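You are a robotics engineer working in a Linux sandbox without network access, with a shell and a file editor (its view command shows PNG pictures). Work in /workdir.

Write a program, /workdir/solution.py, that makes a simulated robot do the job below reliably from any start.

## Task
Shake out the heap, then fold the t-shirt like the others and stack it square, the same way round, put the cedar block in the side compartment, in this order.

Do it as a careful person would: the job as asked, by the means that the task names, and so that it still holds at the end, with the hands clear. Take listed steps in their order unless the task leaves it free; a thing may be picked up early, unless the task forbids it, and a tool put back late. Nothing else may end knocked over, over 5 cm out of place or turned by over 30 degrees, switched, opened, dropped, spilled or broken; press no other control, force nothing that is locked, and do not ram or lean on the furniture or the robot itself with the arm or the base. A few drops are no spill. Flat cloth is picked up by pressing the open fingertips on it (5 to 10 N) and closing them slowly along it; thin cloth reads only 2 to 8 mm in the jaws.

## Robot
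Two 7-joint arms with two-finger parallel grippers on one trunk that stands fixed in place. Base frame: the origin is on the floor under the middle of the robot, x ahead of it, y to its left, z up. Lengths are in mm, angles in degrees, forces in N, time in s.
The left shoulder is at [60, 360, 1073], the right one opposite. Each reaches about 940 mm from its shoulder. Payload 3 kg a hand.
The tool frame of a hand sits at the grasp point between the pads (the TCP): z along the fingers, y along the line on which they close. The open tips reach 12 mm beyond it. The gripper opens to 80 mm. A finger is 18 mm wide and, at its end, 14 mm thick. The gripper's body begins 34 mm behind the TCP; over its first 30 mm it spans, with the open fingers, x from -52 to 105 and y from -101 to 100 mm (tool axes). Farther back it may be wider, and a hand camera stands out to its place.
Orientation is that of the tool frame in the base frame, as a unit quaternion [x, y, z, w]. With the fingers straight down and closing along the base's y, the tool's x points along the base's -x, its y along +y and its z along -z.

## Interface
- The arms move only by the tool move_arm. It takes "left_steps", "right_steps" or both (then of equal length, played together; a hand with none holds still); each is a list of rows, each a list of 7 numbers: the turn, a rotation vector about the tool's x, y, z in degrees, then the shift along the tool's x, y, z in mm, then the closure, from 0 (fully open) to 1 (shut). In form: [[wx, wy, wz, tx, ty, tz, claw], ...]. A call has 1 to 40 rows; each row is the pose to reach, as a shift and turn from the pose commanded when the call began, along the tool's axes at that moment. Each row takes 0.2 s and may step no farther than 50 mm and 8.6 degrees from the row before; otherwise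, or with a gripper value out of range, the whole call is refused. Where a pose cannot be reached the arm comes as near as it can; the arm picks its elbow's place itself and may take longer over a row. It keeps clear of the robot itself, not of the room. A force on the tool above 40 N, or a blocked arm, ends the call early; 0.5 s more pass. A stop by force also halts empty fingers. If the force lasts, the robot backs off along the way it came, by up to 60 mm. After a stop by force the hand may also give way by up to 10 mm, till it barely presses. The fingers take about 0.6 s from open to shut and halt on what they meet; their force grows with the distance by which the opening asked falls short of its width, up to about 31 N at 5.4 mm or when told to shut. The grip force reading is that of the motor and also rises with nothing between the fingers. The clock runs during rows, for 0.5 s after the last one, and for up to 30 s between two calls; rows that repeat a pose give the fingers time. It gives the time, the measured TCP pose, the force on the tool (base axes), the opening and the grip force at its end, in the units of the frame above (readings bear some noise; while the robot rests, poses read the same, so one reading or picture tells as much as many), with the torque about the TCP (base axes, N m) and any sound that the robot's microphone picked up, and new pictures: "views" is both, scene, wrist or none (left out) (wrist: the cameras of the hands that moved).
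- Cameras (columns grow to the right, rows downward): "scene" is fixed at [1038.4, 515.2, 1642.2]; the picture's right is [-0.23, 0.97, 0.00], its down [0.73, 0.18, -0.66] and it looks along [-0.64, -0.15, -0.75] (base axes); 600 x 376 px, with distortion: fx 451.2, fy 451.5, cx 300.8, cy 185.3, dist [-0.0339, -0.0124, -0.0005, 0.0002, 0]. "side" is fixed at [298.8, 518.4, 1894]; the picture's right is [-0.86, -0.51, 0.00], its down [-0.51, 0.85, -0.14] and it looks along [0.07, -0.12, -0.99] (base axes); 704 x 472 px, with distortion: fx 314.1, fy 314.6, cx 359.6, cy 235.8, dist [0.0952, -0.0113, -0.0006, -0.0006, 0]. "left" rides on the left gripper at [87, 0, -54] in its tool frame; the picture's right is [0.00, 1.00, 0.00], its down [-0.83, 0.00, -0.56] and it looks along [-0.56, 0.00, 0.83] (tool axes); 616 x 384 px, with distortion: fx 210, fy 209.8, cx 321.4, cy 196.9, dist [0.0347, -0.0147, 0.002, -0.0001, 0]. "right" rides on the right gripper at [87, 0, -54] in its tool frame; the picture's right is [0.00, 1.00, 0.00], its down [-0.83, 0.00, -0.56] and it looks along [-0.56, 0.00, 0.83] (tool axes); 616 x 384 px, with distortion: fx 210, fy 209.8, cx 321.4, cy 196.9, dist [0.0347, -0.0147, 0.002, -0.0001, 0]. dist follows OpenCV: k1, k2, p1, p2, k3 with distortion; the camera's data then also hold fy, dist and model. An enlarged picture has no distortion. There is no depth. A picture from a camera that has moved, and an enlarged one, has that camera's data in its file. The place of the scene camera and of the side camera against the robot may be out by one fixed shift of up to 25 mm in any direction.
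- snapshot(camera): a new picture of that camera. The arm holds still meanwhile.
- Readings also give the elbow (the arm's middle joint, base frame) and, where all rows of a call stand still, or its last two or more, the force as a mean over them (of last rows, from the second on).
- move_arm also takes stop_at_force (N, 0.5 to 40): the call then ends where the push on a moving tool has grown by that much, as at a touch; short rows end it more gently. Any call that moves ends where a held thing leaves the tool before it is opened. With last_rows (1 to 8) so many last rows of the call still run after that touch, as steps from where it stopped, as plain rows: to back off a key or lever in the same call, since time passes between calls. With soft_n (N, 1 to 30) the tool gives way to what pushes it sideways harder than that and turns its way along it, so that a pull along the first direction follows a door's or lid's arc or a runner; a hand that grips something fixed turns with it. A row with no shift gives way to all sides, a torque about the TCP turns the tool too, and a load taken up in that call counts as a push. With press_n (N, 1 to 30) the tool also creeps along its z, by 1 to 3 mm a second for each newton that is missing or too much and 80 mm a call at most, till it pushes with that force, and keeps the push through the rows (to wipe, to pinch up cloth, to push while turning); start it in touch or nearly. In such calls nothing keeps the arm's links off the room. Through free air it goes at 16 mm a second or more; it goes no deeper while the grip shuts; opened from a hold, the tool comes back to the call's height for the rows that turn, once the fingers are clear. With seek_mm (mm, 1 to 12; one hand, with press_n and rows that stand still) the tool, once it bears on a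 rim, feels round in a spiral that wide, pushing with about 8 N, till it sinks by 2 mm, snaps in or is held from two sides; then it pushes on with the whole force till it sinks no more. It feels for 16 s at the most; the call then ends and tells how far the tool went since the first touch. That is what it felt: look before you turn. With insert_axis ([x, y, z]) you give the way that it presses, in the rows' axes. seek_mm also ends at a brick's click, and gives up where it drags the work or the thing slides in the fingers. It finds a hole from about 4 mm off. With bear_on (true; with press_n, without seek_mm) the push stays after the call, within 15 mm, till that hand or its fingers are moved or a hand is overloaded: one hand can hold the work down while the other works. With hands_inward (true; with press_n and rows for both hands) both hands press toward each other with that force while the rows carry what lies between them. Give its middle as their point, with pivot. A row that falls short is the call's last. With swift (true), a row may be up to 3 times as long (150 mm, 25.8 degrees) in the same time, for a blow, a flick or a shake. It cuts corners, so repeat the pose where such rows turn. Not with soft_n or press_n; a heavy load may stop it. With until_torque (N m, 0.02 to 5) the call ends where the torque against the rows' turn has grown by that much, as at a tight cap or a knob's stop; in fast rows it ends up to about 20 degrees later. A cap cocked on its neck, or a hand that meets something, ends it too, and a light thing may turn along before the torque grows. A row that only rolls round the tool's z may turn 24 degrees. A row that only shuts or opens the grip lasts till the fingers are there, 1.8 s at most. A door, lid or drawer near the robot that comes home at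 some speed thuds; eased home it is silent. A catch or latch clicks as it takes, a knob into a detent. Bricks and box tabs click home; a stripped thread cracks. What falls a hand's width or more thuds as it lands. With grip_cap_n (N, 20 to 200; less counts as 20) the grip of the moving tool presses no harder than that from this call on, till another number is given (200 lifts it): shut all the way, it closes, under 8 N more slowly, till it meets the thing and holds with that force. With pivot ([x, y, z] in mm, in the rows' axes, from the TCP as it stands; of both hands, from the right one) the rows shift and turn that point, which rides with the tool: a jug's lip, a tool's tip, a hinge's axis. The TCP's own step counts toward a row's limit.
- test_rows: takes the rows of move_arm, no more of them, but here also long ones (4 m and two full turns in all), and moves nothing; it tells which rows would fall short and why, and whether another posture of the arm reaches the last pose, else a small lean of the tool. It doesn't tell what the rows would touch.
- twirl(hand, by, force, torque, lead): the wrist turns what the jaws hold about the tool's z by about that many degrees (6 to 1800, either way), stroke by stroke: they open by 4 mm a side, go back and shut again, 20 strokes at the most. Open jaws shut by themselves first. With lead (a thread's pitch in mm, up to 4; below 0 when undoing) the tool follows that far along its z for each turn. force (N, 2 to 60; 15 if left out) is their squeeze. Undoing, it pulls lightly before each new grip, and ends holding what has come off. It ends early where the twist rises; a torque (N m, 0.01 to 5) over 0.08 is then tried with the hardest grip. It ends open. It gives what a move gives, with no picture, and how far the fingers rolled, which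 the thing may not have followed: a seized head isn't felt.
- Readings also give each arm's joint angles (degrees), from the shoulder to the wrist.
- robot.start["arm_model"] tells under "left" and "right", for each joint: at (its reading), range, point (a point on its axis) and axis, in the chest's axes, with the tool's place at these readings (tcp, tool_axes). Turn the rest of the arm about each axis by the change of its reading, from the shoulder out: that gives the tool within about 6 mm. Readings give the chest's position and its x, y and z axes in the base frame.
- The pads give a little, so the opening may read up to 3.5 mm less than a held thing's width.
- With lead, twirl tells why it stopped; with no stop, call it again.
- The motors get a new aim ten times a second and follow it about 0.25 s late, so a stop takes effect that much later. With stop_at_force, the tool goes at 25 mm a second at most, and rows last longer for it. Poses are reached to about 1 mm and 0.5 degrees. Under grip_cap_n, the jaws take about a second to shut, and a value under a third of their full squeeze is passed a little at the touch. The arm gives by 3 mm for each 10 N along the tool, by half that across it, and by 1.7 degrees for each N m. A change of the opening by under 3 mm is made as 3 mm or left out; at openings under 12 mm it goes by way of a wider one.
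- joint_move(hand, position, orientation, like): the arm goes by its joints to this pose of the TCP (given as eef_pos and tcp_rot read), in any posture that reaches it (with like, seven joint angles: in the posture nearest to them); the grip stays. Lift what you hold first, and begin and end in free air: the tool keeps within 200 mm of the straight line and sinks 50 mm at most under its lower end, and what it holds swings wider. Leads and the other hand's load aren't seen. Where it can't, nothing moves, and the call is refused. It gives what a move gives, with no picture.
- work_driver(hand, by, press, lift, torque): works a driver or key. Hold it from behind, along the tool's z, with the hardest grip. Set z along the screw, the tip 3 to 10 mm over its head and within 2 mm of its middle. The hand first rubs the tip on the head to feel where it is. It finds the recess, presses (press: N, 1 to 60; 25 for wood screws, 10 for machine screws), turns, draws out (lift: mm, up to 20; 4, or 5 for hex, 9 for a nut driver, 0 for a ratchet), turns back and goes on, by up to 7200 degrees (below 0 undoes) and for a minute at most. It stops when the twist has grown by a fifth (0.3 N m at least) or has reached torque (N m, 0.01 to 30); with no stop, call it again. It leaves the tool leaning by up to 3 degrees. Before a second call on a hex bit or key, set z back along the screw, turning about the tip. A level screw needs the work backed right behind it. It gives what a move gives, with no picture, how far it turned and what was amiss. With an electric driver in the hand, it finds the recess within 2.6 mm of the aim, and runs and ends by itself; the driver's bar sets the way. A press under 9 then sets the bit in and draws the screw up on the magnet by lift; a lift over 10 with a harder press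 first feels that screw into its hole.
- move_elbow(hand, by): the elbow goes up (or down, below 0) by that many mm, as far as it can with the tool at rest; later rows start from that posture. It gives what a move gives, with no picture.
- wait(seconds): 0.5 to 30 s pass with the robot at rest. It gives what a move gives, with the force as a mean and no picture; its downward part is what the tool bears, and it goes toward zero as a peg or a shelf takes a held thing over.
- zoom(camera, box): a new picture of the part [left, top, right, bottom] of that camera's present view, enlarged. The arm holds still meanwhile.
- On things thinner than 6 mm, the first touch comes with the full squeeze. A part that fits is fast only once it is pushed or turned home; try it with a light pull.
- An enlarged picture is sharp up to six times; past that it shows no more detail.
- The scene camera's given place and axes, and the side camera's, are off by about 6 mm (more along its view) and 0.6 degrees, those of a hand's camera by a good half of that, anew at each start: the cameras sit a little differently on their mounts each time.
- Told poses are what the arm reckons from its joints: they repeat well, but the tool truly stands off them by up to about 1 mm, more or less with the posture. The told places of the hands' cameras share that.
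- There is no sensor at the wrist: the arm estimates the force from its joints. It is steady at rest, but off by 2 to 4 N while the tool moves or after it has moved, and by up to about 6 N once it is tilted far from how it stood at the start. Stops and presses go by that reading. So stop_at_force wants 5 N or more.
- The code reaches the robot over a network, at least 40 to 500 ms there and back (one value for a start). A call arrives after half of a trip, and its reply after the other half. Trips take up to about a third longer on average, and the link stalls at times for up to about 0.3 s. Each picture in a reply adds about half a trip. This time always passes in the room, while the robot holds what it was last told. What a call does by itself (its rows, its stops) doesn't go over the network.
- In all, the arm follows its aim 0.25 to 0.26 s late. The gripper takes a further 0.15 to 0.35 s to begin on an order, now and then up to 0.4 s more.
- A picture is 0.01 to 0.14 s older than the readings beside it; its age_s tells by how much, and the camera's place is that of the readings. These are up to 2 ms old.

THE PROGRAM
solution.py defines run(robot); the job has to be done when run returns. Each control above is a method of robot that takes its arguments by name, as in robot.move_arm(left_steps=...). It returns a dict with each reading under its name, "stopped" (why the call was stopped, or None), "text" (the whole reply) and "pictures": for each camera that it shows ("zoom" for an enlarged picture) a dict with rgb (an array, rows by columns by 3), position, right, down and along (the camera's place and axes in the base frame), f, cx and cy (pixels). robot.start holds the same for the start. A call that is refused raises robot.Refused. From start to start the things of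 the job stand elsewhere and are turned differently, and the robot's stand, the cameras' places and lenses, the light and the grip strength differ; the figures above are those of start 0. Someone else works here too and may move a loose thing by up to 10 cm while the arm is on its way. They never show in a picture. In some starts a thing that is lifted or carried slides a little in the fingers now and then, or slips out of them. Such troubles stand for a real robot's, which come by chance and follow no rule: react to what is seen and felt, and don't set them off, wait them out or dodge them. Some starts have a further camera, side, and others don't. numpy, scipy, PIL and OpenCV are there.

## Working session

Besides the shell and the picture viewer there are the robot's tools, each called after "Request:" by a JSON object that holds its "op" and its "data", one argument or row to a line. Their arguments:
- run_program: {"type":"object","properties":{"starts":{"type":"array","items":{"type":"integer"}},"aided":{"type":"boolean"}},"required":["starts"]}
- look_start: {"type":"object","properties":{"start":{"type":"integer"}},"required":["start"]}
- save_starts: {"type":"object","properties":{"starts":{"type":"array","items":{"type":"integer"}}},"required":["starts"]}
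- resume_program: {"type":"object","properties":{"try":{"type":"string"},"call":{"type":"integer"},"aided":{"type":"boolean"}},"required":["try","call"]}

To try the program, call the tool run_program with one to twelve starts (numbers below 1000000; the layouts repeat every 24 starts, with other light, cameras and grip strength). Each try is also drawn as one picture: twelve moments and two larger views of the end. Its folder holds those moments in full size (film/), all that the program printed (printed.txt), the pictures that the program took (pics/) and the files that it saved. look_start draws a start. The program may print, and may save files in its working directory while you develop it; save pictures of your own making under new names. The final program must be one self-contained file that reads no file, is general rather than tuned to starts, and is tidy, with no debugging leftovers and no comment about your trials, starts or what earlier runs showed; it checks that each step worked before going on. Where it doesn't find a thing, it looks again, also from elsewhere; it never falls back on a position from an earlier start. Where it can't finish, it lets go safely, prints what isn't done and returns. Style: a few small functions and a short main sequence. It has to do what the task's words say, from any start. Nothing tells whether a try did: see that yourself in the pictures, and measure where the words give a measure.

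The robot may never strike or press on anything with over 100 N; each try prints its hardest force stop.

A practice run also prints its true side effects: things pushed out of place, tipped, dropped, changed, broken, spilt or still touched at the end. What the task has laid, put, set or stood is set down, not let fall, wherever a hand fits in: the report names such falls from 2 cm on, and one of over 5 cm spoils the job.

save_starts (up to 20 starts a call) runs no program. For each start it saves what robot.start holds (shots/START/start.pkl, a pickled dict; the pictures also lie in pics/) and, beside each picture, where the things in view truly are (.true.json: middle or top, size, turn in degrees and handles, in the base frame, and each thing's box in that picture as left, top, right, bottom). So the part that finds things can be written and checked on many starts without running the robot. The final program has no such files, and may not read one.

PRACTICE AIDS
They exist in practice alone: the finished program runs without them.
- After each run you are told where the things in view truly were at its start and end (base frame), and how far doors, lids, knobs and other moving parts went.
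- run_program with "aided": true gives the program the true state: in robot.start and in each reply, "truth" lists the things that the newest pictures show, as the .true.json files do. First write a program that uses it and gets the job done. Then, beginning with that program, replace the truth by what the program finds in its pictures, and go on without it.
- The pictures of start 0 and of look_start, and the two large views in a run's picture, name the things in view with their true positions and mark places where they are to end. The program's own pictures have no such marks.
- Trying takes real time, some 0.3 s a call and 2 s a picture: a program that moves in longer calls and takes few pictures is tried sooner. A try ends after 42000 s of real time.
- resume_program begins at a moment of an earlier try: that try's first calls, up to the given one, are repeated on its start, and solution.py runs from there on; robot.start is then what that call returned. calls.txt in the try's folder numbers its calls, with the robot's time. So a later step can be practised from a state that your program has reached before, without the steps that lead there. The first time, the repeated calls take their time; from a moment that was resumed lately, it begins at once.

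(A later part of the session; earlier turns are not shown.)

```bash
cd /workdir; mkdir -p dev; cat > dev/lib0.py <<'EOF'
import numpy as np, cv2, pickle, time, os
from scipy.spatial.transform import Rotation as Rot, Slerp
np.set_printoptions(precision=1, suppress=True, linewidth=160)
UP=np.array([0,0,1.])
def unit(v):
    v=np.asarray(v,float); return v/np.linalg.norm(v)
def frame(z,x):
    z=unit(z); x=unit(np.asarray(x,float)-z*np.dot(x,z)); return np.column_stack([x,np.cross(z,x),z])
def down(yaw=0,tilt=0):
    return (Rot.from_euler('z',yaw,degrees=True)*Rot.from_euler('y',-tilt,degrees=True)).as_matrix()@np.diag([-1.,1,-1])
class Bot:
    def __init__(s,robot):
        s.r=robot; s.last=robot.start; s.claw={h:(0. if s.last[h+'_opening']>60 else 1.) for h in('left','right')}; s.n=0
    def pos(s,h): return np.array(s.last[h+'_eef_pos'],float)
    def rot(s,h): return Rot.from_quat(s.last[h+'_tcp_rot']).as_matrix()
    def rows(s,h,poses):
        p0,R0=s.pos(h),s.rot(h)
        return [[*Rot.from_matrix(R0.T@R).as_rotvec(degrees=True).tolist(),*(R0.T@(p-p0)).tolist(),float(c)] for p,R,c in poses]
    def play(s,paths,**kw):
        n=len(next(iter(paths.values())))
        for i in range(0,n,40):
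            s.last=s.r.move_arm(**{h+'_steps':s.rows(h,P[i:i+40]) for h,P in paths.items()},**kw)
            for h,P in paths.items(): s.claw[h]=P[i:i+40][-1][2]
            if s.last['stopped']: print('STOP',s.last['stopped']); break
        return s.last
    def go(s,step=45,turn=8,hold=0,**a):
        T={h:a.pop(h) for h in('left','right') if h in a}
        T={h:(t if isinstance(t,list) else [t]) for h,t in T.items()}
        cur={h:(s.pos(h),s.rot(h),s.claw[h]) for h in T}; paths={h:[] for h in T}
        for k in range(len(next(iter(T.values())))):
            nxt={}
            for h in T:
                t=tuple(T[h][k])+(None,None)
                nxt[h]=tuple(cur[h][j] if t[j] is None else (np.asarray(t[j],float)) for j in range(3))
            n=max(1,*[int(np.ceil(max(np.linalg.norm(nxt[h][0]-cur[h][0])/step,np.degrees(Rot.from_matrix(cur[h][1].T@nxt[h][1]).magnitude())/turn))) for h in T])
            for h in T:
                w=Rot.from_matrix(cur[h][1].T@nxt[h][1]).as_rotvec()
                for u in np.arange(1,n+1)/n:
                    paths[h].append((cur[h][0]+(nxt[h][0]-cur[h][0])*u,cur[h][1]@Rot.from_rotvec(w*u).as_matrix(),float(nxt[h][2])))
            cur=nxt
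        for h in T: paths[h]+= [paths[h][-1]]*hold
        s.play(paths,**a)
        for h in T:
            e=np.linalg.norm(s.pos(h)-cur[h][0])
            if e>5: print('short',h,round(e,1),s.pos(h),cur[h][0])
        return s.last
    def save(s,name,r):
        pickle.dump(r,open(f'{s.n:03d}_{name}.pkl','wb')); s.n+=1
        return r
    def snap(s,cam,name=''):
        return s.save(name or cam,s.r.snapshot(camera=cam))
    def zoom(s,cam,box,name=''):
        return s.save(name or cam+'z',s.r.zoom(camera=cam,box=[int(v) for v in box]))
    def info(s,tag=''):
        L=s.last
        print(tag,'t',L['time'],*[f"{h}: {L[h+'_eef_pos']} F{L[h+'_ft_force']} o{L[h+'_opening']} g{L[h+'_grip_force']}" for h in('left','right')])
def thing(r,name):
    T=r['truth']; T=T['things'] if isinstance(T,dict) else T
    return next((t for t in T if t['name']==name),None)
EOF
cat > dev/e1.py <<'EOF'
def run(robot):
    b=Bot(robot)
    print(os.getcwd(), robot.start['truth'])
    sh=np.array(thing(robot.start,'yellow t-shirt')['centre'])
    t0=time.time()
    b.go(left=([640,590,1050],down(12,-34)),right=([sh[0]-70,sh[1],1050],down(0,-34)))
    b.info(); print(time.time()-t0); print(b.last['text'])
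    b.snap('left'); b.snap('right'); print(time.time()-t0)
    r=b.zoom('left',[160,40,480,300]); print({k:(v.shape if k=='rgb' else v) for k,v in r['pictures']['zoom'].items()})
    r=b.zoom('right',[200,80,440,300]); print({k:(v.shape if k=='rgb' else v) for k,v in r['pictures']['zoom'].items()})
    r=b.zoom('scene',[0,0,600,376]); print({k:(v.shape if k=='rgb' else v) for k,v in r['pictures']['zoom'].items()})
    b.go(right=([sh[0],sh[1],900],down(0,0)))
    b.go(right=([sh[0],sh[1],815],),step=20); b.info()
    b.go(right=(None,None,1),hold=3); b.info(); print(b.last['text'])
    b.go(right=([sh[0],sh[1],1350],)); b.info(); print(b.last['text']); print(time.time()-t0)
    b.go(right=([550,-50,1350],)); b.info()
    r=b.snap('scene'); print(thing(r,'yellow t-shirt'))
    b.go(left=([550,450,1150],frame([0,-1,0.5],[0,0,1]))); b.info()
    r=b.snap('left'); print(thing(r,'yellow t-shirt')); print(time.time()-t0)
EOF
cat dev/lib0.py dev/e1.py > solution.py
```

```text
(no output)
```

Request:
{"op": "run_program", "data": {
  "starts": [1],
  "aided": true
}}

```text
start 1: the program ran to its end; ended at 22 s after 14 calls; force stops 0; side effects: child tee is still touched; picture: runs/005_start1/film.png
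truly, at the start (base frame, mm): yellow t-shirt middle [552.0, -377.0, 806.0], its own corners (two of the hem, then the upper outer ends) [[535.0, -369.0, 781.0], [564.0, -429.0, 781.0], [584.0, -467.0, 785.0], [492.0, -299.0, 781.0]], the middle of its top edge [544.0, -492.0, 781.0], 24% lying open; cedar block middle [477.0, -95.0, 791.0], turned -85.0 degrees; side compartment top [649.0, 459.0, 785.0], turned -78.0 degrees; photo slide middle [700.0, -390.0, 781.0], turned -91.0 degrees; checked napkin middle [585.0, -168.0, 803.0], its own corners [[675.0, -199.0, 807.0], [604.0, -238.0, 796.0], [573.0, -245.0, 794.0], [514.0, -127.0, 780.0]], 25% lying open; photo slide middle [700.0, -455.0, 781.0], turned -84.0 degrees; battery middle [740.0, -40.0, 805.0], turned -48.0 degrees; photo slide middle [700.0, -520.0, 781.0], turned -90.0 degrees; battery middle [740.0, -85.0, 805.0], turned 161.0 degrees; coin saucer middle [770.0, -260.0, 789.0], turned 90.0 degrees; viewer switch middle [800.0, -512.0, 816.0], turned to 0.0 degrees (shut 0.0, open 60.0); rechargeable battery middle [800.0, -40.0, 805.0], turned -71.0 degrees; blunt pencil middle [725.0, -600.0, 783.0], turned -90.0 degrees; slide viewer middle [843.0, -463.0, 827.0], turned -79.0 degrees; rechargeable battery middle [800.0, -85.0, 805.0], turned -180.0 degrees; blunt pencil middle [725.0, -626.0, 783.0], turned -87.0 degrees
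truly, at the end (base frame, mm): yellow t-shirt middle [547.0, -45.0, 1293.0], its own corners (two of the hem, then the upper outer ends) [[556.0, -14.0, 1113.0], [541.0, -52.0, 1228.0], [584.0, -74.0, 1256.0], [502.0, -20.0, 1247.0]], the middle of its top edge [536.0, -115.0, 1238.0], 14% lying open; cedar block middle [477.0, -95.0, 791.0], turned -85.0 degrees; side compartment top [649.0, 459.0, 785.0], turned -78.0 degrees; folded t-shirt middle [614.0, 597.0, 816.0], turned -77.0 degrees; linen tray middle [625.0, 570.0, 791.0], turned -78.0 degrees; folded t-shirt middle [618.0, 605.0, 795.0], turned -79.0 degrees
truly, parts that move: viewer switch turns from 0 (shut) to 60 (open) degrees: 0 at the start, 0 to 0 on the way, 0 at the end; repeat switch slides from 0 (shut) to 30 (open) mm: 0 at the start, 0 to 0 on the way, 0 at the end; adding machine plus key slides from 0 (shut) to 4 (open) mm: -0 at the start, -0 to -0 on the way, -0 at the end
_opening: 80.0
left_grip_force: 0.2
left_joint angles: [-8.8, 43.0, -19.1, 57.8, 5.1, 114.0, -14.1]
left_elbow: [325.1, 427.9, 1251.1]
right_eef_pos: [552.5, -378.3, 815.6]
right_tcp_rot: [0.001, 1.0, -0.001, 0.002]
right_ft_force: [-0.5, 0.3, 2.3]
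right_mean force: [-0.2, 0.15, 2.52]
right_moment: [0.28, -0.16, 0.19]
right_opening: 13.4
right_grip_force: 28.0
right_joint angles: [-2.7, 18.9, 0.6, 138.5, -0.8, 22.4, -1.4]
right_elbow: [240.2, -368.0, 1345.0]
right joints allow a turn about the tool's z of: [160.0, -250.0]
chest position: [-0.0, -0.0, 1073.1]
chest axes: [[1.0, 0.0, 0.0], [0.0, 1.0, 0.0], [0.0, 0.0, 1.0]]
 t 14.9 left: [640.3, 588.7, 1050.9] F[0.5, 2.3, -0.5] o80.0 g0.1 right: [553.8, -376.7, 1348.3] F[-0.3, 0.2, -0.1] o13.2 g27.0
time: 14.9
left_eef_pos: [640.3, 588.7, 1050.9]
left_tcp_rot: [-0.099, 0.951, -0.03, -0.29]
left_ft_force: [0.5, 2.3, -0.5]
left_moment: [-0.34, 0.01, 0.07]
left_opening: 80.0
left_grip_force: 0.1
left_joint angles: [-8.8, 43.0, -19.0, 57.8, 5.1, 114.0, -14.1]
left_elbow: [325.1, 427.9, 1251.1]
right_eef_pos: [553.8, -376.7, 1348.3]
right_tcp_rot: [0.0, 1.0, 0.0, 0.001]
right_ft_force: [-0.3, 0.2, -0.1]
right_moment: [0.17, -0.12, -0.18]
right_opening: 13.2
right_grip_force: 27.0
right_joint angles: [-2.6, -6.5, 0.6, 84.8, 0.1, 101.6, -2.0]
right_elbow: [106.0, -361.0, 1396.1]
right joints allow a turn about the tool's z of: [120.0, -200.0]
chest position: [-0.0, -0.0, 1073.1]
chest axes: [[1.0, 0.0, 0.0], [0.0, 1.0, 0.0], [0.0, 0.0, 1.0]]
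209.6519706249237
 t 17.8 left: [640.4, 588.7, 1050.9] F[1.4, 1.8, 0.1] o80.0 g0.0 right: [550.0, -50.7, 1349.6] F[1.1, 1.0, -0.3] o13.2 g27.4
{'name': 'yellow t-shirt', 'centre': [547.0, -45.0, 1293.0], 'corners': [[497.0, -109.0, 1269.0], [619.0, -103.0, 1244.0], [618.0, -13.0, 1229.0], [473.0, 10.0, 1250.0]], 'top_z': 1371.0, 'own_corners': [[550.0, -16.0, 1114.0], [541.0, -47.0, 1228.0], [585.0, -71.0, 1256.0], [500.0, -16.0, 1248.0]], 'lies_open': 0.14, 'neck': [535.0, -110.0, 1236.0]}
 t 21.8 left: [550.6, 449.6, 1149.9] F[-2.9, 1.1, 2.7] o80.0 g0.1 right: [550.0, -50.9, 1349.3] F[-0.3, 1.3, 0.3] o13.2 g27.1
{'name': 'yellow t-shirt', 'centre': [547.0, -45.0, 1293.0], 'corners': [[497.0, -111.0, 1269.0], [618.0, -104.0, 1243.0], [620.0, -13.0, 1229.0], [474.0, 7.0, 1248.0]], 'top_z': 1370.0, 'own_corners': [[555.0, -15.0, 1113.0], [541.0, -50.0, 1228.0], [585.0, -73.0, 1256.0], [501.0, -19.0, 1247.0]], 'lies_open': 0.14, 'neck': [535.0, -113.0, 1237.0]}
381.47144627571106
```

```bash
cd /workdir; ls -R runs/005_start1 | head -60; cat runs/005_start1/calls.txt; grep -v '^left_\|^right_\|^chest' runs/005_start1/printed.txt | cut -c1-420
```

```text
runs/005_start1:
000_left.pkl
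001_right.pkl
002_leftz.pkl
003_rightz.pkl
004_scenez.pkl
005_scene.pkl
006_left.pkl
calls.txt
film
film.png
pics
printed.txt
solution.py

runs/005_start1/film:
00_0s.png
01_0s.png
02_7s.png
03_7s.png
04_7s.png
05_15s.png
06_15s.png
07_18s.png
08_18s.png
09_18s.png
10_22s.png
11_22s.png

runs/005_start1/pics:
000_left.json
000_left.png
000_right.json
000_right.png
000_scene.json
000_scene.png
000_side.json
000_side.png
002_left.json
002_left.png
003_right.json
003_right.png
004_zoom.json
004_zoom.png
005_zoom.json
005_zoom.png
006_zoom.json
006_zoom.png
014_scene.json
014_scene.png
016_left.json
016_left.png
1 4.0 s move_arm
2 4.1 s snapshot
3 4.3 s snapshot
4 4.5 s zoom
5 4.7 s zoom
6 5.0 s zoom
7 6.8 s move_arm
8 8.5 s move_arm
9 11.7 s move_arm
10 14.9 s move_arm
11 17.8 s move_arm
12 18.0 s snapshot
13 21.8 s move_arm
14 21.9 s snapshot
/workdir/runs/005_start1 [{'name': 'yellow t-shirt', 'centre': [552.0, -377.0, 806.0], 'corners': [[460.0, -279.0, 787.0], [510.0, -484.0, 788.0], [661.0, -421.0, 785.0], [620.0, -304.0, 811.0]], 'top_z': 853.0, 'own_corners': [[535.0, -369.0, 781.0], [564.0, -429.0, 781.0], [584.0, -467.0, 785.0], [492.0, -299.0, 781.0]], 'lies_open': 0.24, 'neck': [544.0, -492.0, 781.0]}, {'name': 'cedar block', 'centre': [477.0, -
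 t 4.0 left: [640.3, 588.9, 1050.7] F[1.1, 2.0, 0.8] o80.0 g0.1 right: [482.1, -376.9, 1049.6] F[1.6, 2.4, 0.9] o80.0 g0.1
9.2534921169281
time: 4.0
left joints allow a turn about the tool's z of: [210.0, -140.0]
right joints allow a turn about the tool's z of: [120.0, -200.0]
13.225013971328735
{'position': array([ 598.4,  580.5, 1143.6]), 'right': array([-0.2,  1. ,  0. ]), 'down': array([1. , 0.2, 0. ]), 'along': array([ 0.,  0., -1.]), 'f': 313.9, 'cx': 309.8, 'cy': 232.3, 'age_s': 0.048, 'rgb': (385, 616, 3)}
{'position': array([ 440.2, -376.7, 1142.2]), 'right': array([-0.,  1.,  0.]), 'down': array([1., 0., 0.]), 'along': array([ 0.,  0., -1.]), 'f': 370.2, 'cx': 310.3, 'cy': 204.9, 'age_s': 0.02, 'rgb': (385, 616, 3)}
{'position': array([1024. , -553.2, 1438.5]), 'right': array([0.7, 0.7, 0. ]), 'down': array([ 0.4, -0.4, -0.8]), 'along': array([-0.6,  0.6, -0.6]), 'f': 445.8, 'cx': 300.9, 'cy': 185.2, 'age_s': 0.023, 'rgb': (377, 600, 3)}
 t 8.5 left: [640.1, 588.8, 1051.0] F[2.3, 1.8, -0.3] o80.0 g0.1 right: [552.4, -378.1, 815.5] F[-0.1, 0.3, 3.3] o79.8 g0.0
 t 11.7 left: [640.2, 588.7, 1051.0] F[2.2, 1.8, -0.5] o80.0 g0.2 right: [552.5, -378.3, 815.6] F[-0.5, 0.3, 2.3] o13.4 g28.0
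time: 11.7
right joints allow a turn about the tool's z of: [160.0, -250.0]
 t 14.9 left: [640.3, 588.7, 1050.9] F[0.5, 2.3, -0.5] o80.0 g0.1 right: [553.8, -376.7, 1348.3] F[-0.3, 0.2, -0.1] o13.2 g27.0
time: 14.9
right joints allow a turn about the tool's z of: [120.0, -200.0]
209.6519706249237
 t 17.8 left: [640.4, 588.7, 1050.9] F[1.4, 1.8, 0.1] o80.0 g0.0 right: [550.0, -50.7, 1349.6] F[1.1, 1.0, -0.3] o13.2 g27.4
{'name': 'yellow t-shirt', 'centre': [547.0, -45.0, 1293.0], 'corners': [[497.0, -109.0, 1269.0], [619.0, -103.0, 1244.0], [618.0, -13.0, 1229.0], [473.0, 10.0, 1250.0]], 'top_z': 1371.0, 'own_corners': [[550.0, -16.0, 1114.0], [541.0, -47.0, 1228.0], [585.0, -71.0, 1256.0], [500.0, -16.0, 1248.0]], 'lies_open': 0.14, 'neck': [535.0, -110.0, 1236.0]}
 t 21.8 left: [550.6, 449.6, 1149.9] F[-2.9, 1.1, 2.7] o80.0 g0.1 right: [550.0, -50.9, 1349.3] F[-0.3, 1.3, 0.3] o13.2 g27.1
{'name': 'yellow t-shirt', 'centre': [547.0, -45.0, 1293.0], 'corners': [[497.0, -111.0, 1269.0], [618.0, -104.0, 1243.0], [620.0, -13.0, 1229.0], [474.0, 7.0, 1248.0]], 'top_z': 1370.0, 'own_corners': [[555.0, -15.0, 1113.0], [541.0, -50.0, 1228.0], [585.0, -73.0, 1256.0], [501.0, -19.0, 1247.0]], 'lies_open': 0.14, 'neck': [535.0, -113.0, 1237.0]}
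381.47144627571106
```

View /workdir/runs/005_start1/film.png

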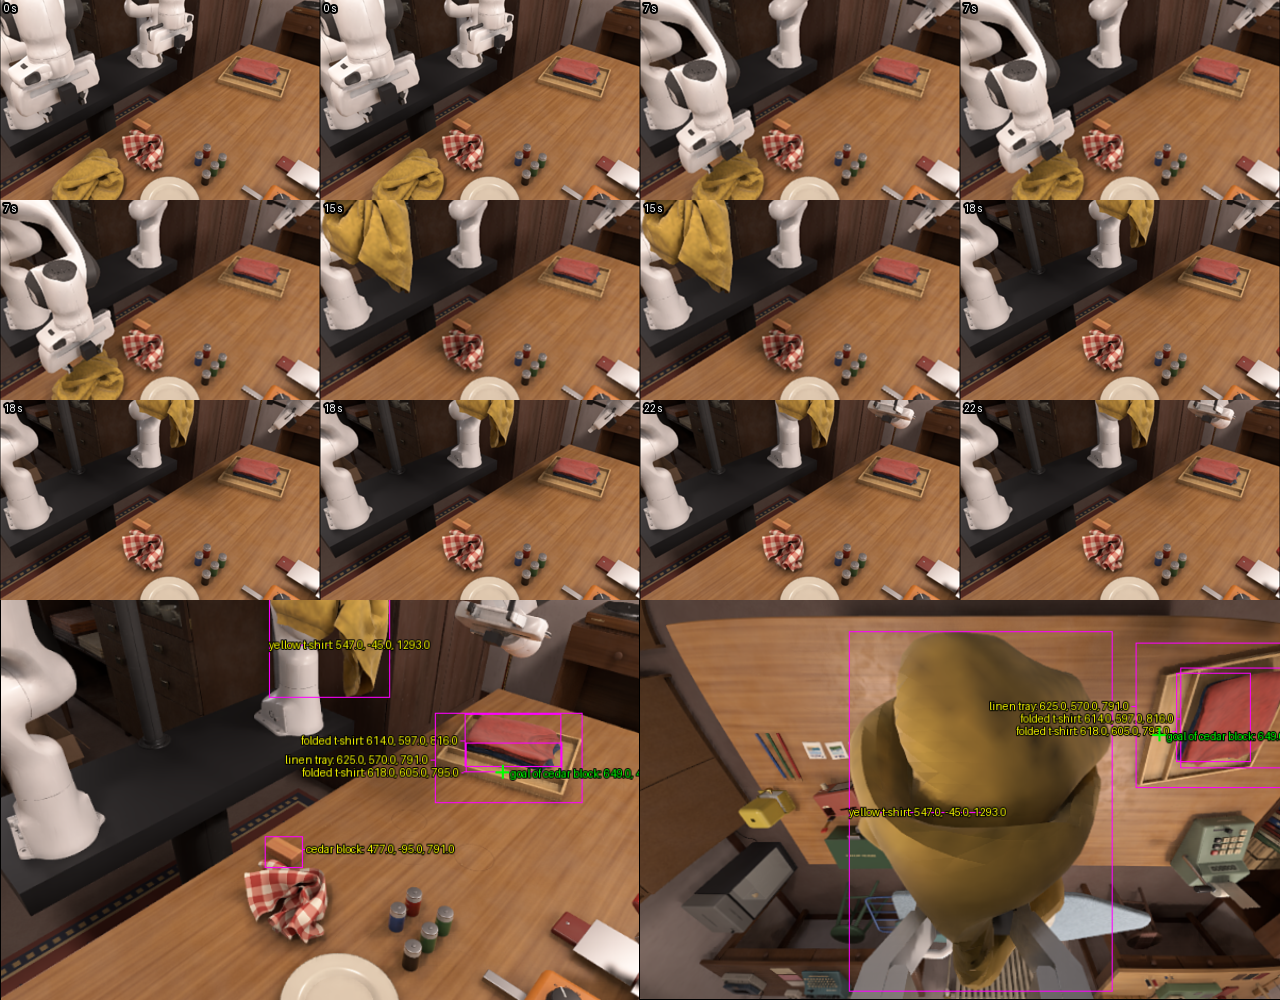

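```bash
cd /workdir; python3 -c "
import cv2,numpy as np,pickle
d='runs/005_start1/pics/'
ims=[cv2.imread(d+n+'.png')[:384] for n in ['002_left','004_zoom','005_zoom','016_left']]
cv2.imwrite('tmp/a.png',np.vstack([np.hstack(ims[:2]),np.hstack(ims[2:])]))
r=pickle.load(open('runs/005_start1/002_leftz.pkl','rb'))
print(r.keys()); print(r['text'][:300]); 
r=pickle.load(open('runs/005_start1/000_left.pkl','rb'))
print(r.keys())
for t in r['truth']: print(t)
"
```

```text
dict_keys(['stopped', 'text', '1.49 times; it has an f, cx and cy of its own', 'truth', 'pictures'])
1.49 times; it has an f, cx and cy of its own
dict_keys(['stopped', 'text', 'taken', 'truth', 'pictures'])
{'name': 'yellow t-shirt', 'centre': [552.0, -377.0, 806.0], 'corners': [[460.0, -279.0, 787.0], [510.0, -484.0, 788.0], [661.0, -421.0, 785.0], [620.0, -304.0, 811.0]], 'top_z': 853.0, 'own_corners': [[535.0, -369.0, 781.0], [564.0, -429.0, 781.0], [584.0, -467.0, 785.0], [492.0, -299.0, 781.0]], 'lies_open': 0.24, 'neck': [544.0, -492.0, 781.0]}
{'name': 'cedar block', 'centre': [477.0, -95.0, 791.0], 'size': [34.0, 70.0, 22.0], 'yaw': -85.0, 'tilt': 0, 'foot_top_z': [780.0, 802.0]}
{'name': 'side compartment', 'top': [649.0, 459.0, 785.0], 'size': [60.0, 284.0], 'yaw': -78.0}
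{'name': 'folded t-shirt', 'centre': [614.0, 597.0, 816.0], 'size': [189.0, 229.0, 21.0], 'yaw': -77.0, 'tilt': 0, 'foot_top_z': [806.0, 826.0]}
{'name': 'folded t-shirt', 'centre': [618.0, 605.0, 795.0], 'size': [189.0, 229.0, 21.0], 'yaw': -79.0, 'tilt': 0, 'foot_top_z': [785.0, 806.0]}
{'name': 'linen tray', 'centre': [625.0, 570.0, 791.0], 'size': [300.0, 300.0, 22.0], 'yaw': -78.0, 'tilt': 0, 'foot_top_z': [780.0, 802.0]}
{'name': 'checked napkin', 'centre': [585.0, -168.0, 803.0], 'corners': [[478.0, -144.0, 803.0], [499.0, -206.0, 826.0], [675.0, -199.0, 807.0], [615.0, -121.0, 798.0]], 'top_z': 839.0, 'own_corners': [[675.0, -199.0, 807.0], [604.0, -238.0, 796.0], [573.0, -245.0, 794.0], [514.0, -127.0, 780.0]], 'lies_open': 0.25}
{'name': 'photo slide', 'centre': [700.0, -390.0, 781.0], 'size': [50.0, 50.0, 3.0], 'yaw': -91.0, 'tilt': 0, 'foot_top_z': [780.0, 783.0]}
{'name': 'photo slide', 'centre': [700.0, -455.0, 781.0], 'size': [50.0, 50.0, 3.0], 'yaw': -84.0, 'tilt': 0, 'foot_top_z': [780.0, 783.0]}
{'name': 'photo slide', 'centre': [700.0, -520.0, 781.0], 'size': [50.0, 50.0, 3.0], 'yaw': -90.0, 'tilt': 0, 'foot_top_z': [780.0, 783.0]}
{'name': 'coin saucer', 'centre': [770.0, -260.0, 789.0], 'size': [170.0, 170.0, 18.0], 'yaw': 90.0, 'tilt': 0, 'foot_top_z': [780.0, 798.0]}
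{'name': 'viewer switch', 'centre': [800.0, -512.0, 816.0], 'handles': [[797.0, -512.0, 816.0]], 'moves': 'turns', 'axis': [0.98, 0.19, 0.0], 'pivot': [809.0, -510.0, 816.0], 'now': 0.0, 'shut_open': [0.0, 60.0]}
{'name': 'blunt pencil', 'centre': [725.0, -600.0, 783.0], 'size': [8.0, 7.0, 150.0], 'yaw': -90.0, 'tilt': 90, 'foot_top_z': [780.0, 787.0]}
{'name': 'slide viewer', 'centre': [843.0, -463.0, 827.0], 'size': [128.0, 85.0, 94.0], 'yaw': -79.0, 'tilt': 0, 'foot_top_z': [780.0, 873.0]}
{'name': 'blunt pencil', 'centre': [725.0, -626.0, 783.0], 'size': [8.0, 7.0, 150.0], 'yaw': -87.0, 'tilt': 90, 'foot_top_z': [780.0, 787.0]}
```

View /workdir/tmp/a.png

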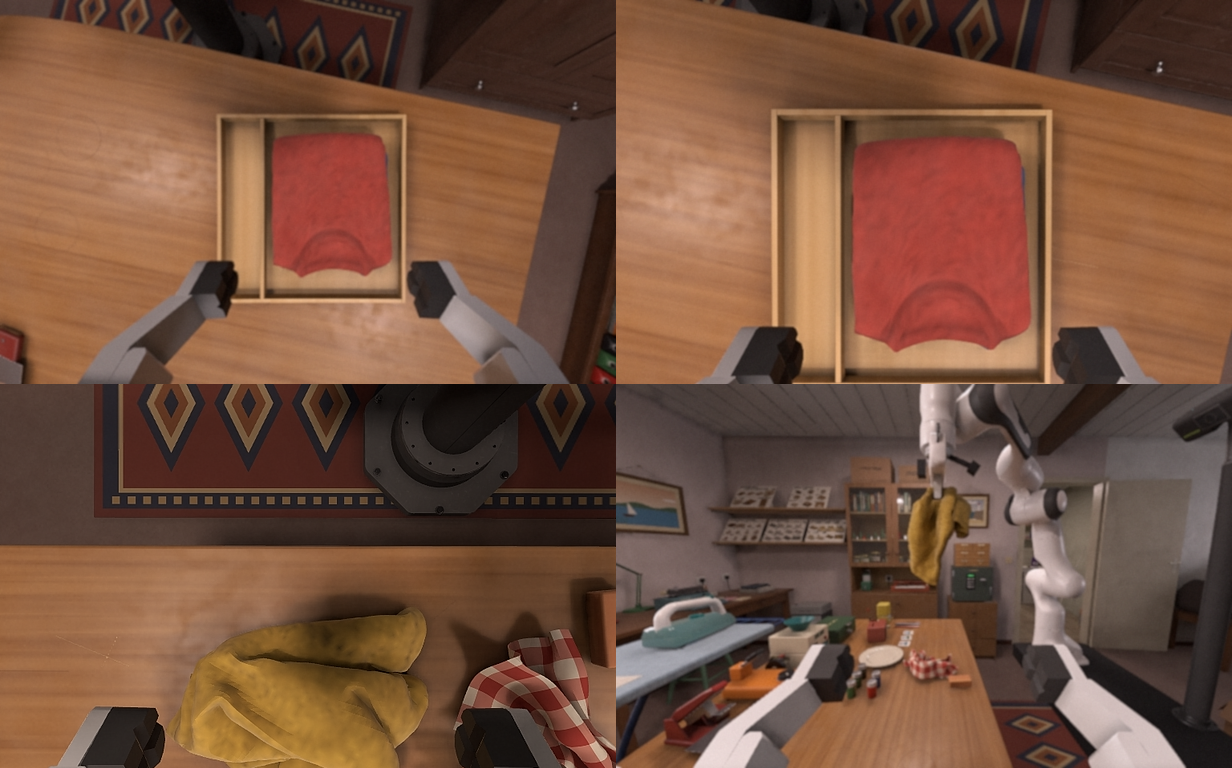

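```bash
cd /workdir; which gcc cc g++ clang tcc as ld rustc go; python3 --version; python3 -c "
import pkgutil; print(sorted(m.name for m in pkgutil.iter_modules() if 'site-packages' in str(getattr(m.module_finder,'path','')) or 'dist-packages' in str(getattr(m.module_finder,'path',''))))"; lscpu | grep -i 'model name\|flags' | cut -c1-200
cat > dev/kin.py <<'EOF'
class Kin:
    def __init__(s,start,h):
        m=start['arm_model'][h]; c=np.array(start['chest position'])
        s.at=np.radians(m['at']); s.rng=np.radians(m['range']); s.pt=np.array(m['point'])+c
        s.ax=np.array([unit(a) for a in m['axis']]); s.tcp=np.array(m['tcp'])+c; s.R=np.array(m['tool_axes']).T
    def fk(s,q):
        R=np.eye(3); t=np.zeros(3); P=[];A=[]
        for a,p,d in zip(s.ax,s.pt,q-s.at):
            P.append(R@p+t); A.append(R@a)
            Q=cv2.Rodrigues(a*d)[0]; t=t+R@(p-Q@p); R=R@Q
        P=np.array(P);A=np.array(A); x=R@s.tcp+t
        return x,R@s.R,np.vstack([np.cross(A,x-P).T,A.T*200]),P
    def ik(s,p,R,q=None,it=60):
        q=s.at.copy() if q is None else q.copy()
        lo,hi=s.rng[:,0]+.03,s.rng[:,1]-.03
        for i in range(it):
            x,Q,J,_=s.fk(q)
            e=np.r_[p-x,200*cv2.Rodrigues(R@Q.T)[0].ravel()]
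            n=np.linalg.norm(e)
            if n<.5: break
            e*=min(1,80/n)
            w=np.ones(7)
            for k in range(2):
                Jw=J*w; dq=Jw.T@np.linalg.solve(Jw@Jw.T+400*np.eye(6),e)*w
                w=np.where((q+dq<lo)|(q+dq>hi),0.02,w)
            q=np.clip(q+dq,lo,hi)
        return q,n
EOF
cat > tmp/k1.py <<'EOF'
exec(open('dev/lib0.py').read()); exec(open('dev/kin.py').read())
S=pickle.load(open('shots/1/start.pkl','rb'))
K=Kin(S,'right')
print(K.fk(np.radians([-2.7, 18.9, 0.6, 138.5, -0.8, 22.4, -1.4]))[:2])
for z in (790,900,1100,1300,1400,1500,1600):
  out=[]
  for yaw,tilt in ((0,0),(0,15),(0,30),(0,45),(0,60),(0,90),(-180,-30),(90,0)):
    q=None;ok=[]
    for r in range(200,1000,10):
        q,n=K.ik(np.array([60+r,-360,z]),down(yaw,tilt),q)
        if n<1: ok.append(r)
    out.append((yaw,tilt,min(ok or [0]),max(ok or [0])))
  print(z,out)
EOF
python3 tmp/k1.py
```

```text
Python 3.13.15
['OpenGL', 'PIL', 'absl', 'etils', 'fsspec', 'glfw', 'importlib_resources', 'mujoco', 'numpy', 'scipy', 'typing_extensions', 'zipp']
(array([ 552.6, -377.5,  815.9]), array([[-1.,  0.,  0.],
       [ 0.,  1., -0.],
       [-0., -0., -1.]]))
790 [(0, 0, 210, 340), (0, 15, 200, 850), (0, 30, 260, 880), (0, 45, 400, 890), (0, 60, 740, 890), (0, 90, 470, 890), (-180, -30, 260, 690), (90, 0, 210, 340)]
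900 [(0, 0, 270, 800), (0, 15, 320, 850), (0, 30, 250, 680), (0, 45, 450, 920), (0, 60, 470, 920), (0, 90, 430, 910), (-180, -30, 250, 680), (90, 0, 270, 800)]
1100 [(0, 0, 200, 760), (0, 15, 200, 820), (0, 30, 280, 870), (0, 45, 350, 910), (0, 60, 360, 930), (0, 90, 0, 0), (-180, -30, 0, 0), (90, 0, 200, 760)]
1300 [(0, 0, 200, 660), (0, 15, 200, 730), (0, 30, 200, 800), (0, 45, 200, 850), (0, 60, 230, 890), (0, 90, 290, 900), (-180, -30, 200, 340), (90, 0, 200, 660)]
1400 [(0, 0, 200, 570), (0, 15, 200, 650), (0, 30, 200, 730), (0, 45, 200, 800), (0, 60, 200, 850), (0, 90, 230, 880), (-180, -30, 200, 340), (90, 0, 200, 570)]
1500 [(0, 0, 200, 430), (0, 15, 200, 530), (0, 30, 200, 630), (0, 45, 200, 710), (0, 60, 200, 780), (0, 90, 200, 840), (-180, -30, 200, 270), (90, 0, 200, 430)]
1600 [(0, 0, 0, 0), (0, 15, 200, 290), (0, 30, 200, 460), (0, 45, 200, 590), (0, 60, 200, 680), (0, 90, 200, 770), (-180, -30, 0, 0), (90, 0, 0, 0)]which: no gcc in (/usr/local/sbin:/usr/local/bin:/usr/sbin:/usr/bin:/sbin:/bin)
which: no cc in (/usr/local/sbin:/usr/local/bin:/usr/sbin:/usr/bin:/sbin:/bin)
which: no g++ in (/usr/local/sbin:/usr/local/bin:/usr/sbin:/usr/bin:/sbin:/bin)
which: no clang in (/usr/local/sbin:/usr/local/bin:/usr/sbin:/usr/bin:/sbin:/bin)
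which: no tcc in (/usr/local/sbin:/usr/local/bin:/usr/sbin:/usr/bin:/sbin:/bin)
which: no as in (/usr/local/sbin:/usr/local/bin:/usr/sbin:/usr/bin:/sbin:/bin)
which: no ld in (/usr/local/sbin:/usr/local/bin:/usr/sbin:/usr/bin:/sbin:/bin)
which: no rustc in (/usr/local/sbin:/usr/local/bin:/usr/sbin:/usr/bin:/sbin:/bin)
which: no go in (/usr/local/sbin:/usr/local/bin:/usr/sbin:/usr/bin:/sbin:/bin)
bash: lscpu: command not found
```

```bash
cd /workdir; cat > dev/e2.py <<'EOF'
SG={'left':1,'right':-1}
def other(h): return 'left' if h=='right' else 'right'
def shirt(b,cam):
    r=b.snap(cam); t=thing(r,'yellow t-shirt'); print(cam,t['own_corners'],t['neck'],t['lies_open']); return t
def run(robot):
    b=Bot(robot); t0=time.time()
    sh=np.array(thing(robot.start,'yellow t-shirt')['centre'])
    C=np.array([560,120,0.])
    O={h:down(-SG[h]*60,80) for h in SG}
    b.go(right=[([sh[0],sh[1],920],down(0,0)),([sh[0],sh[1],822],)],left=[(C+[-150,300,1100],O['left'])]*2)
    b.go(right=(None,None,1)); b.info()
    b.go(right=[([sh[0],sh[1],1200],),(C+[0,0,1400],O['right'])]); b.info(); print(time.time()-t0)
    a='right'
    for k in range(2):
        h=other(a)
        t=shirt(b,h); oc=np.array(t['own_corners']); p=oc[np.argmin(oc[:,2])]+[0,0,18]
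        d=O[h][:,2]
        b.go(**{h:[(p-d*120,O[h],0),(p+d*5,O[h],0)]}); shirt(b,h)
        b.go(**{h:(None,None,1)}); b.info('grasp')
        s=np.array([0,SG[h],0])
        b.go(**{h:(C+s*130+[0,0,1300],),a:(C-s*130+[0,0,1300],)}); b.info('level')
        if k==1: break
        b.go(**{a:(None,None,0)})
        b.go(**{h:(C+[0,0,1550],),a:(C-s*300+[-150,0,1100],)}); b.info('swapped'); print(time.time()-t0)
        a=h
    b.go(**{h:(C+s*220+[0,0,1250],),a:(C-s*220+[0,0,1250],)}); b.info('level')
    shirt(b,'scene');shirt(b,'side');shirt(b,'left');shirt(b,'right')
    print(time.time()-t0)
EOF
cat dev/lib0.py dev/e2.py > solution.py
```

```text
(no output)
```

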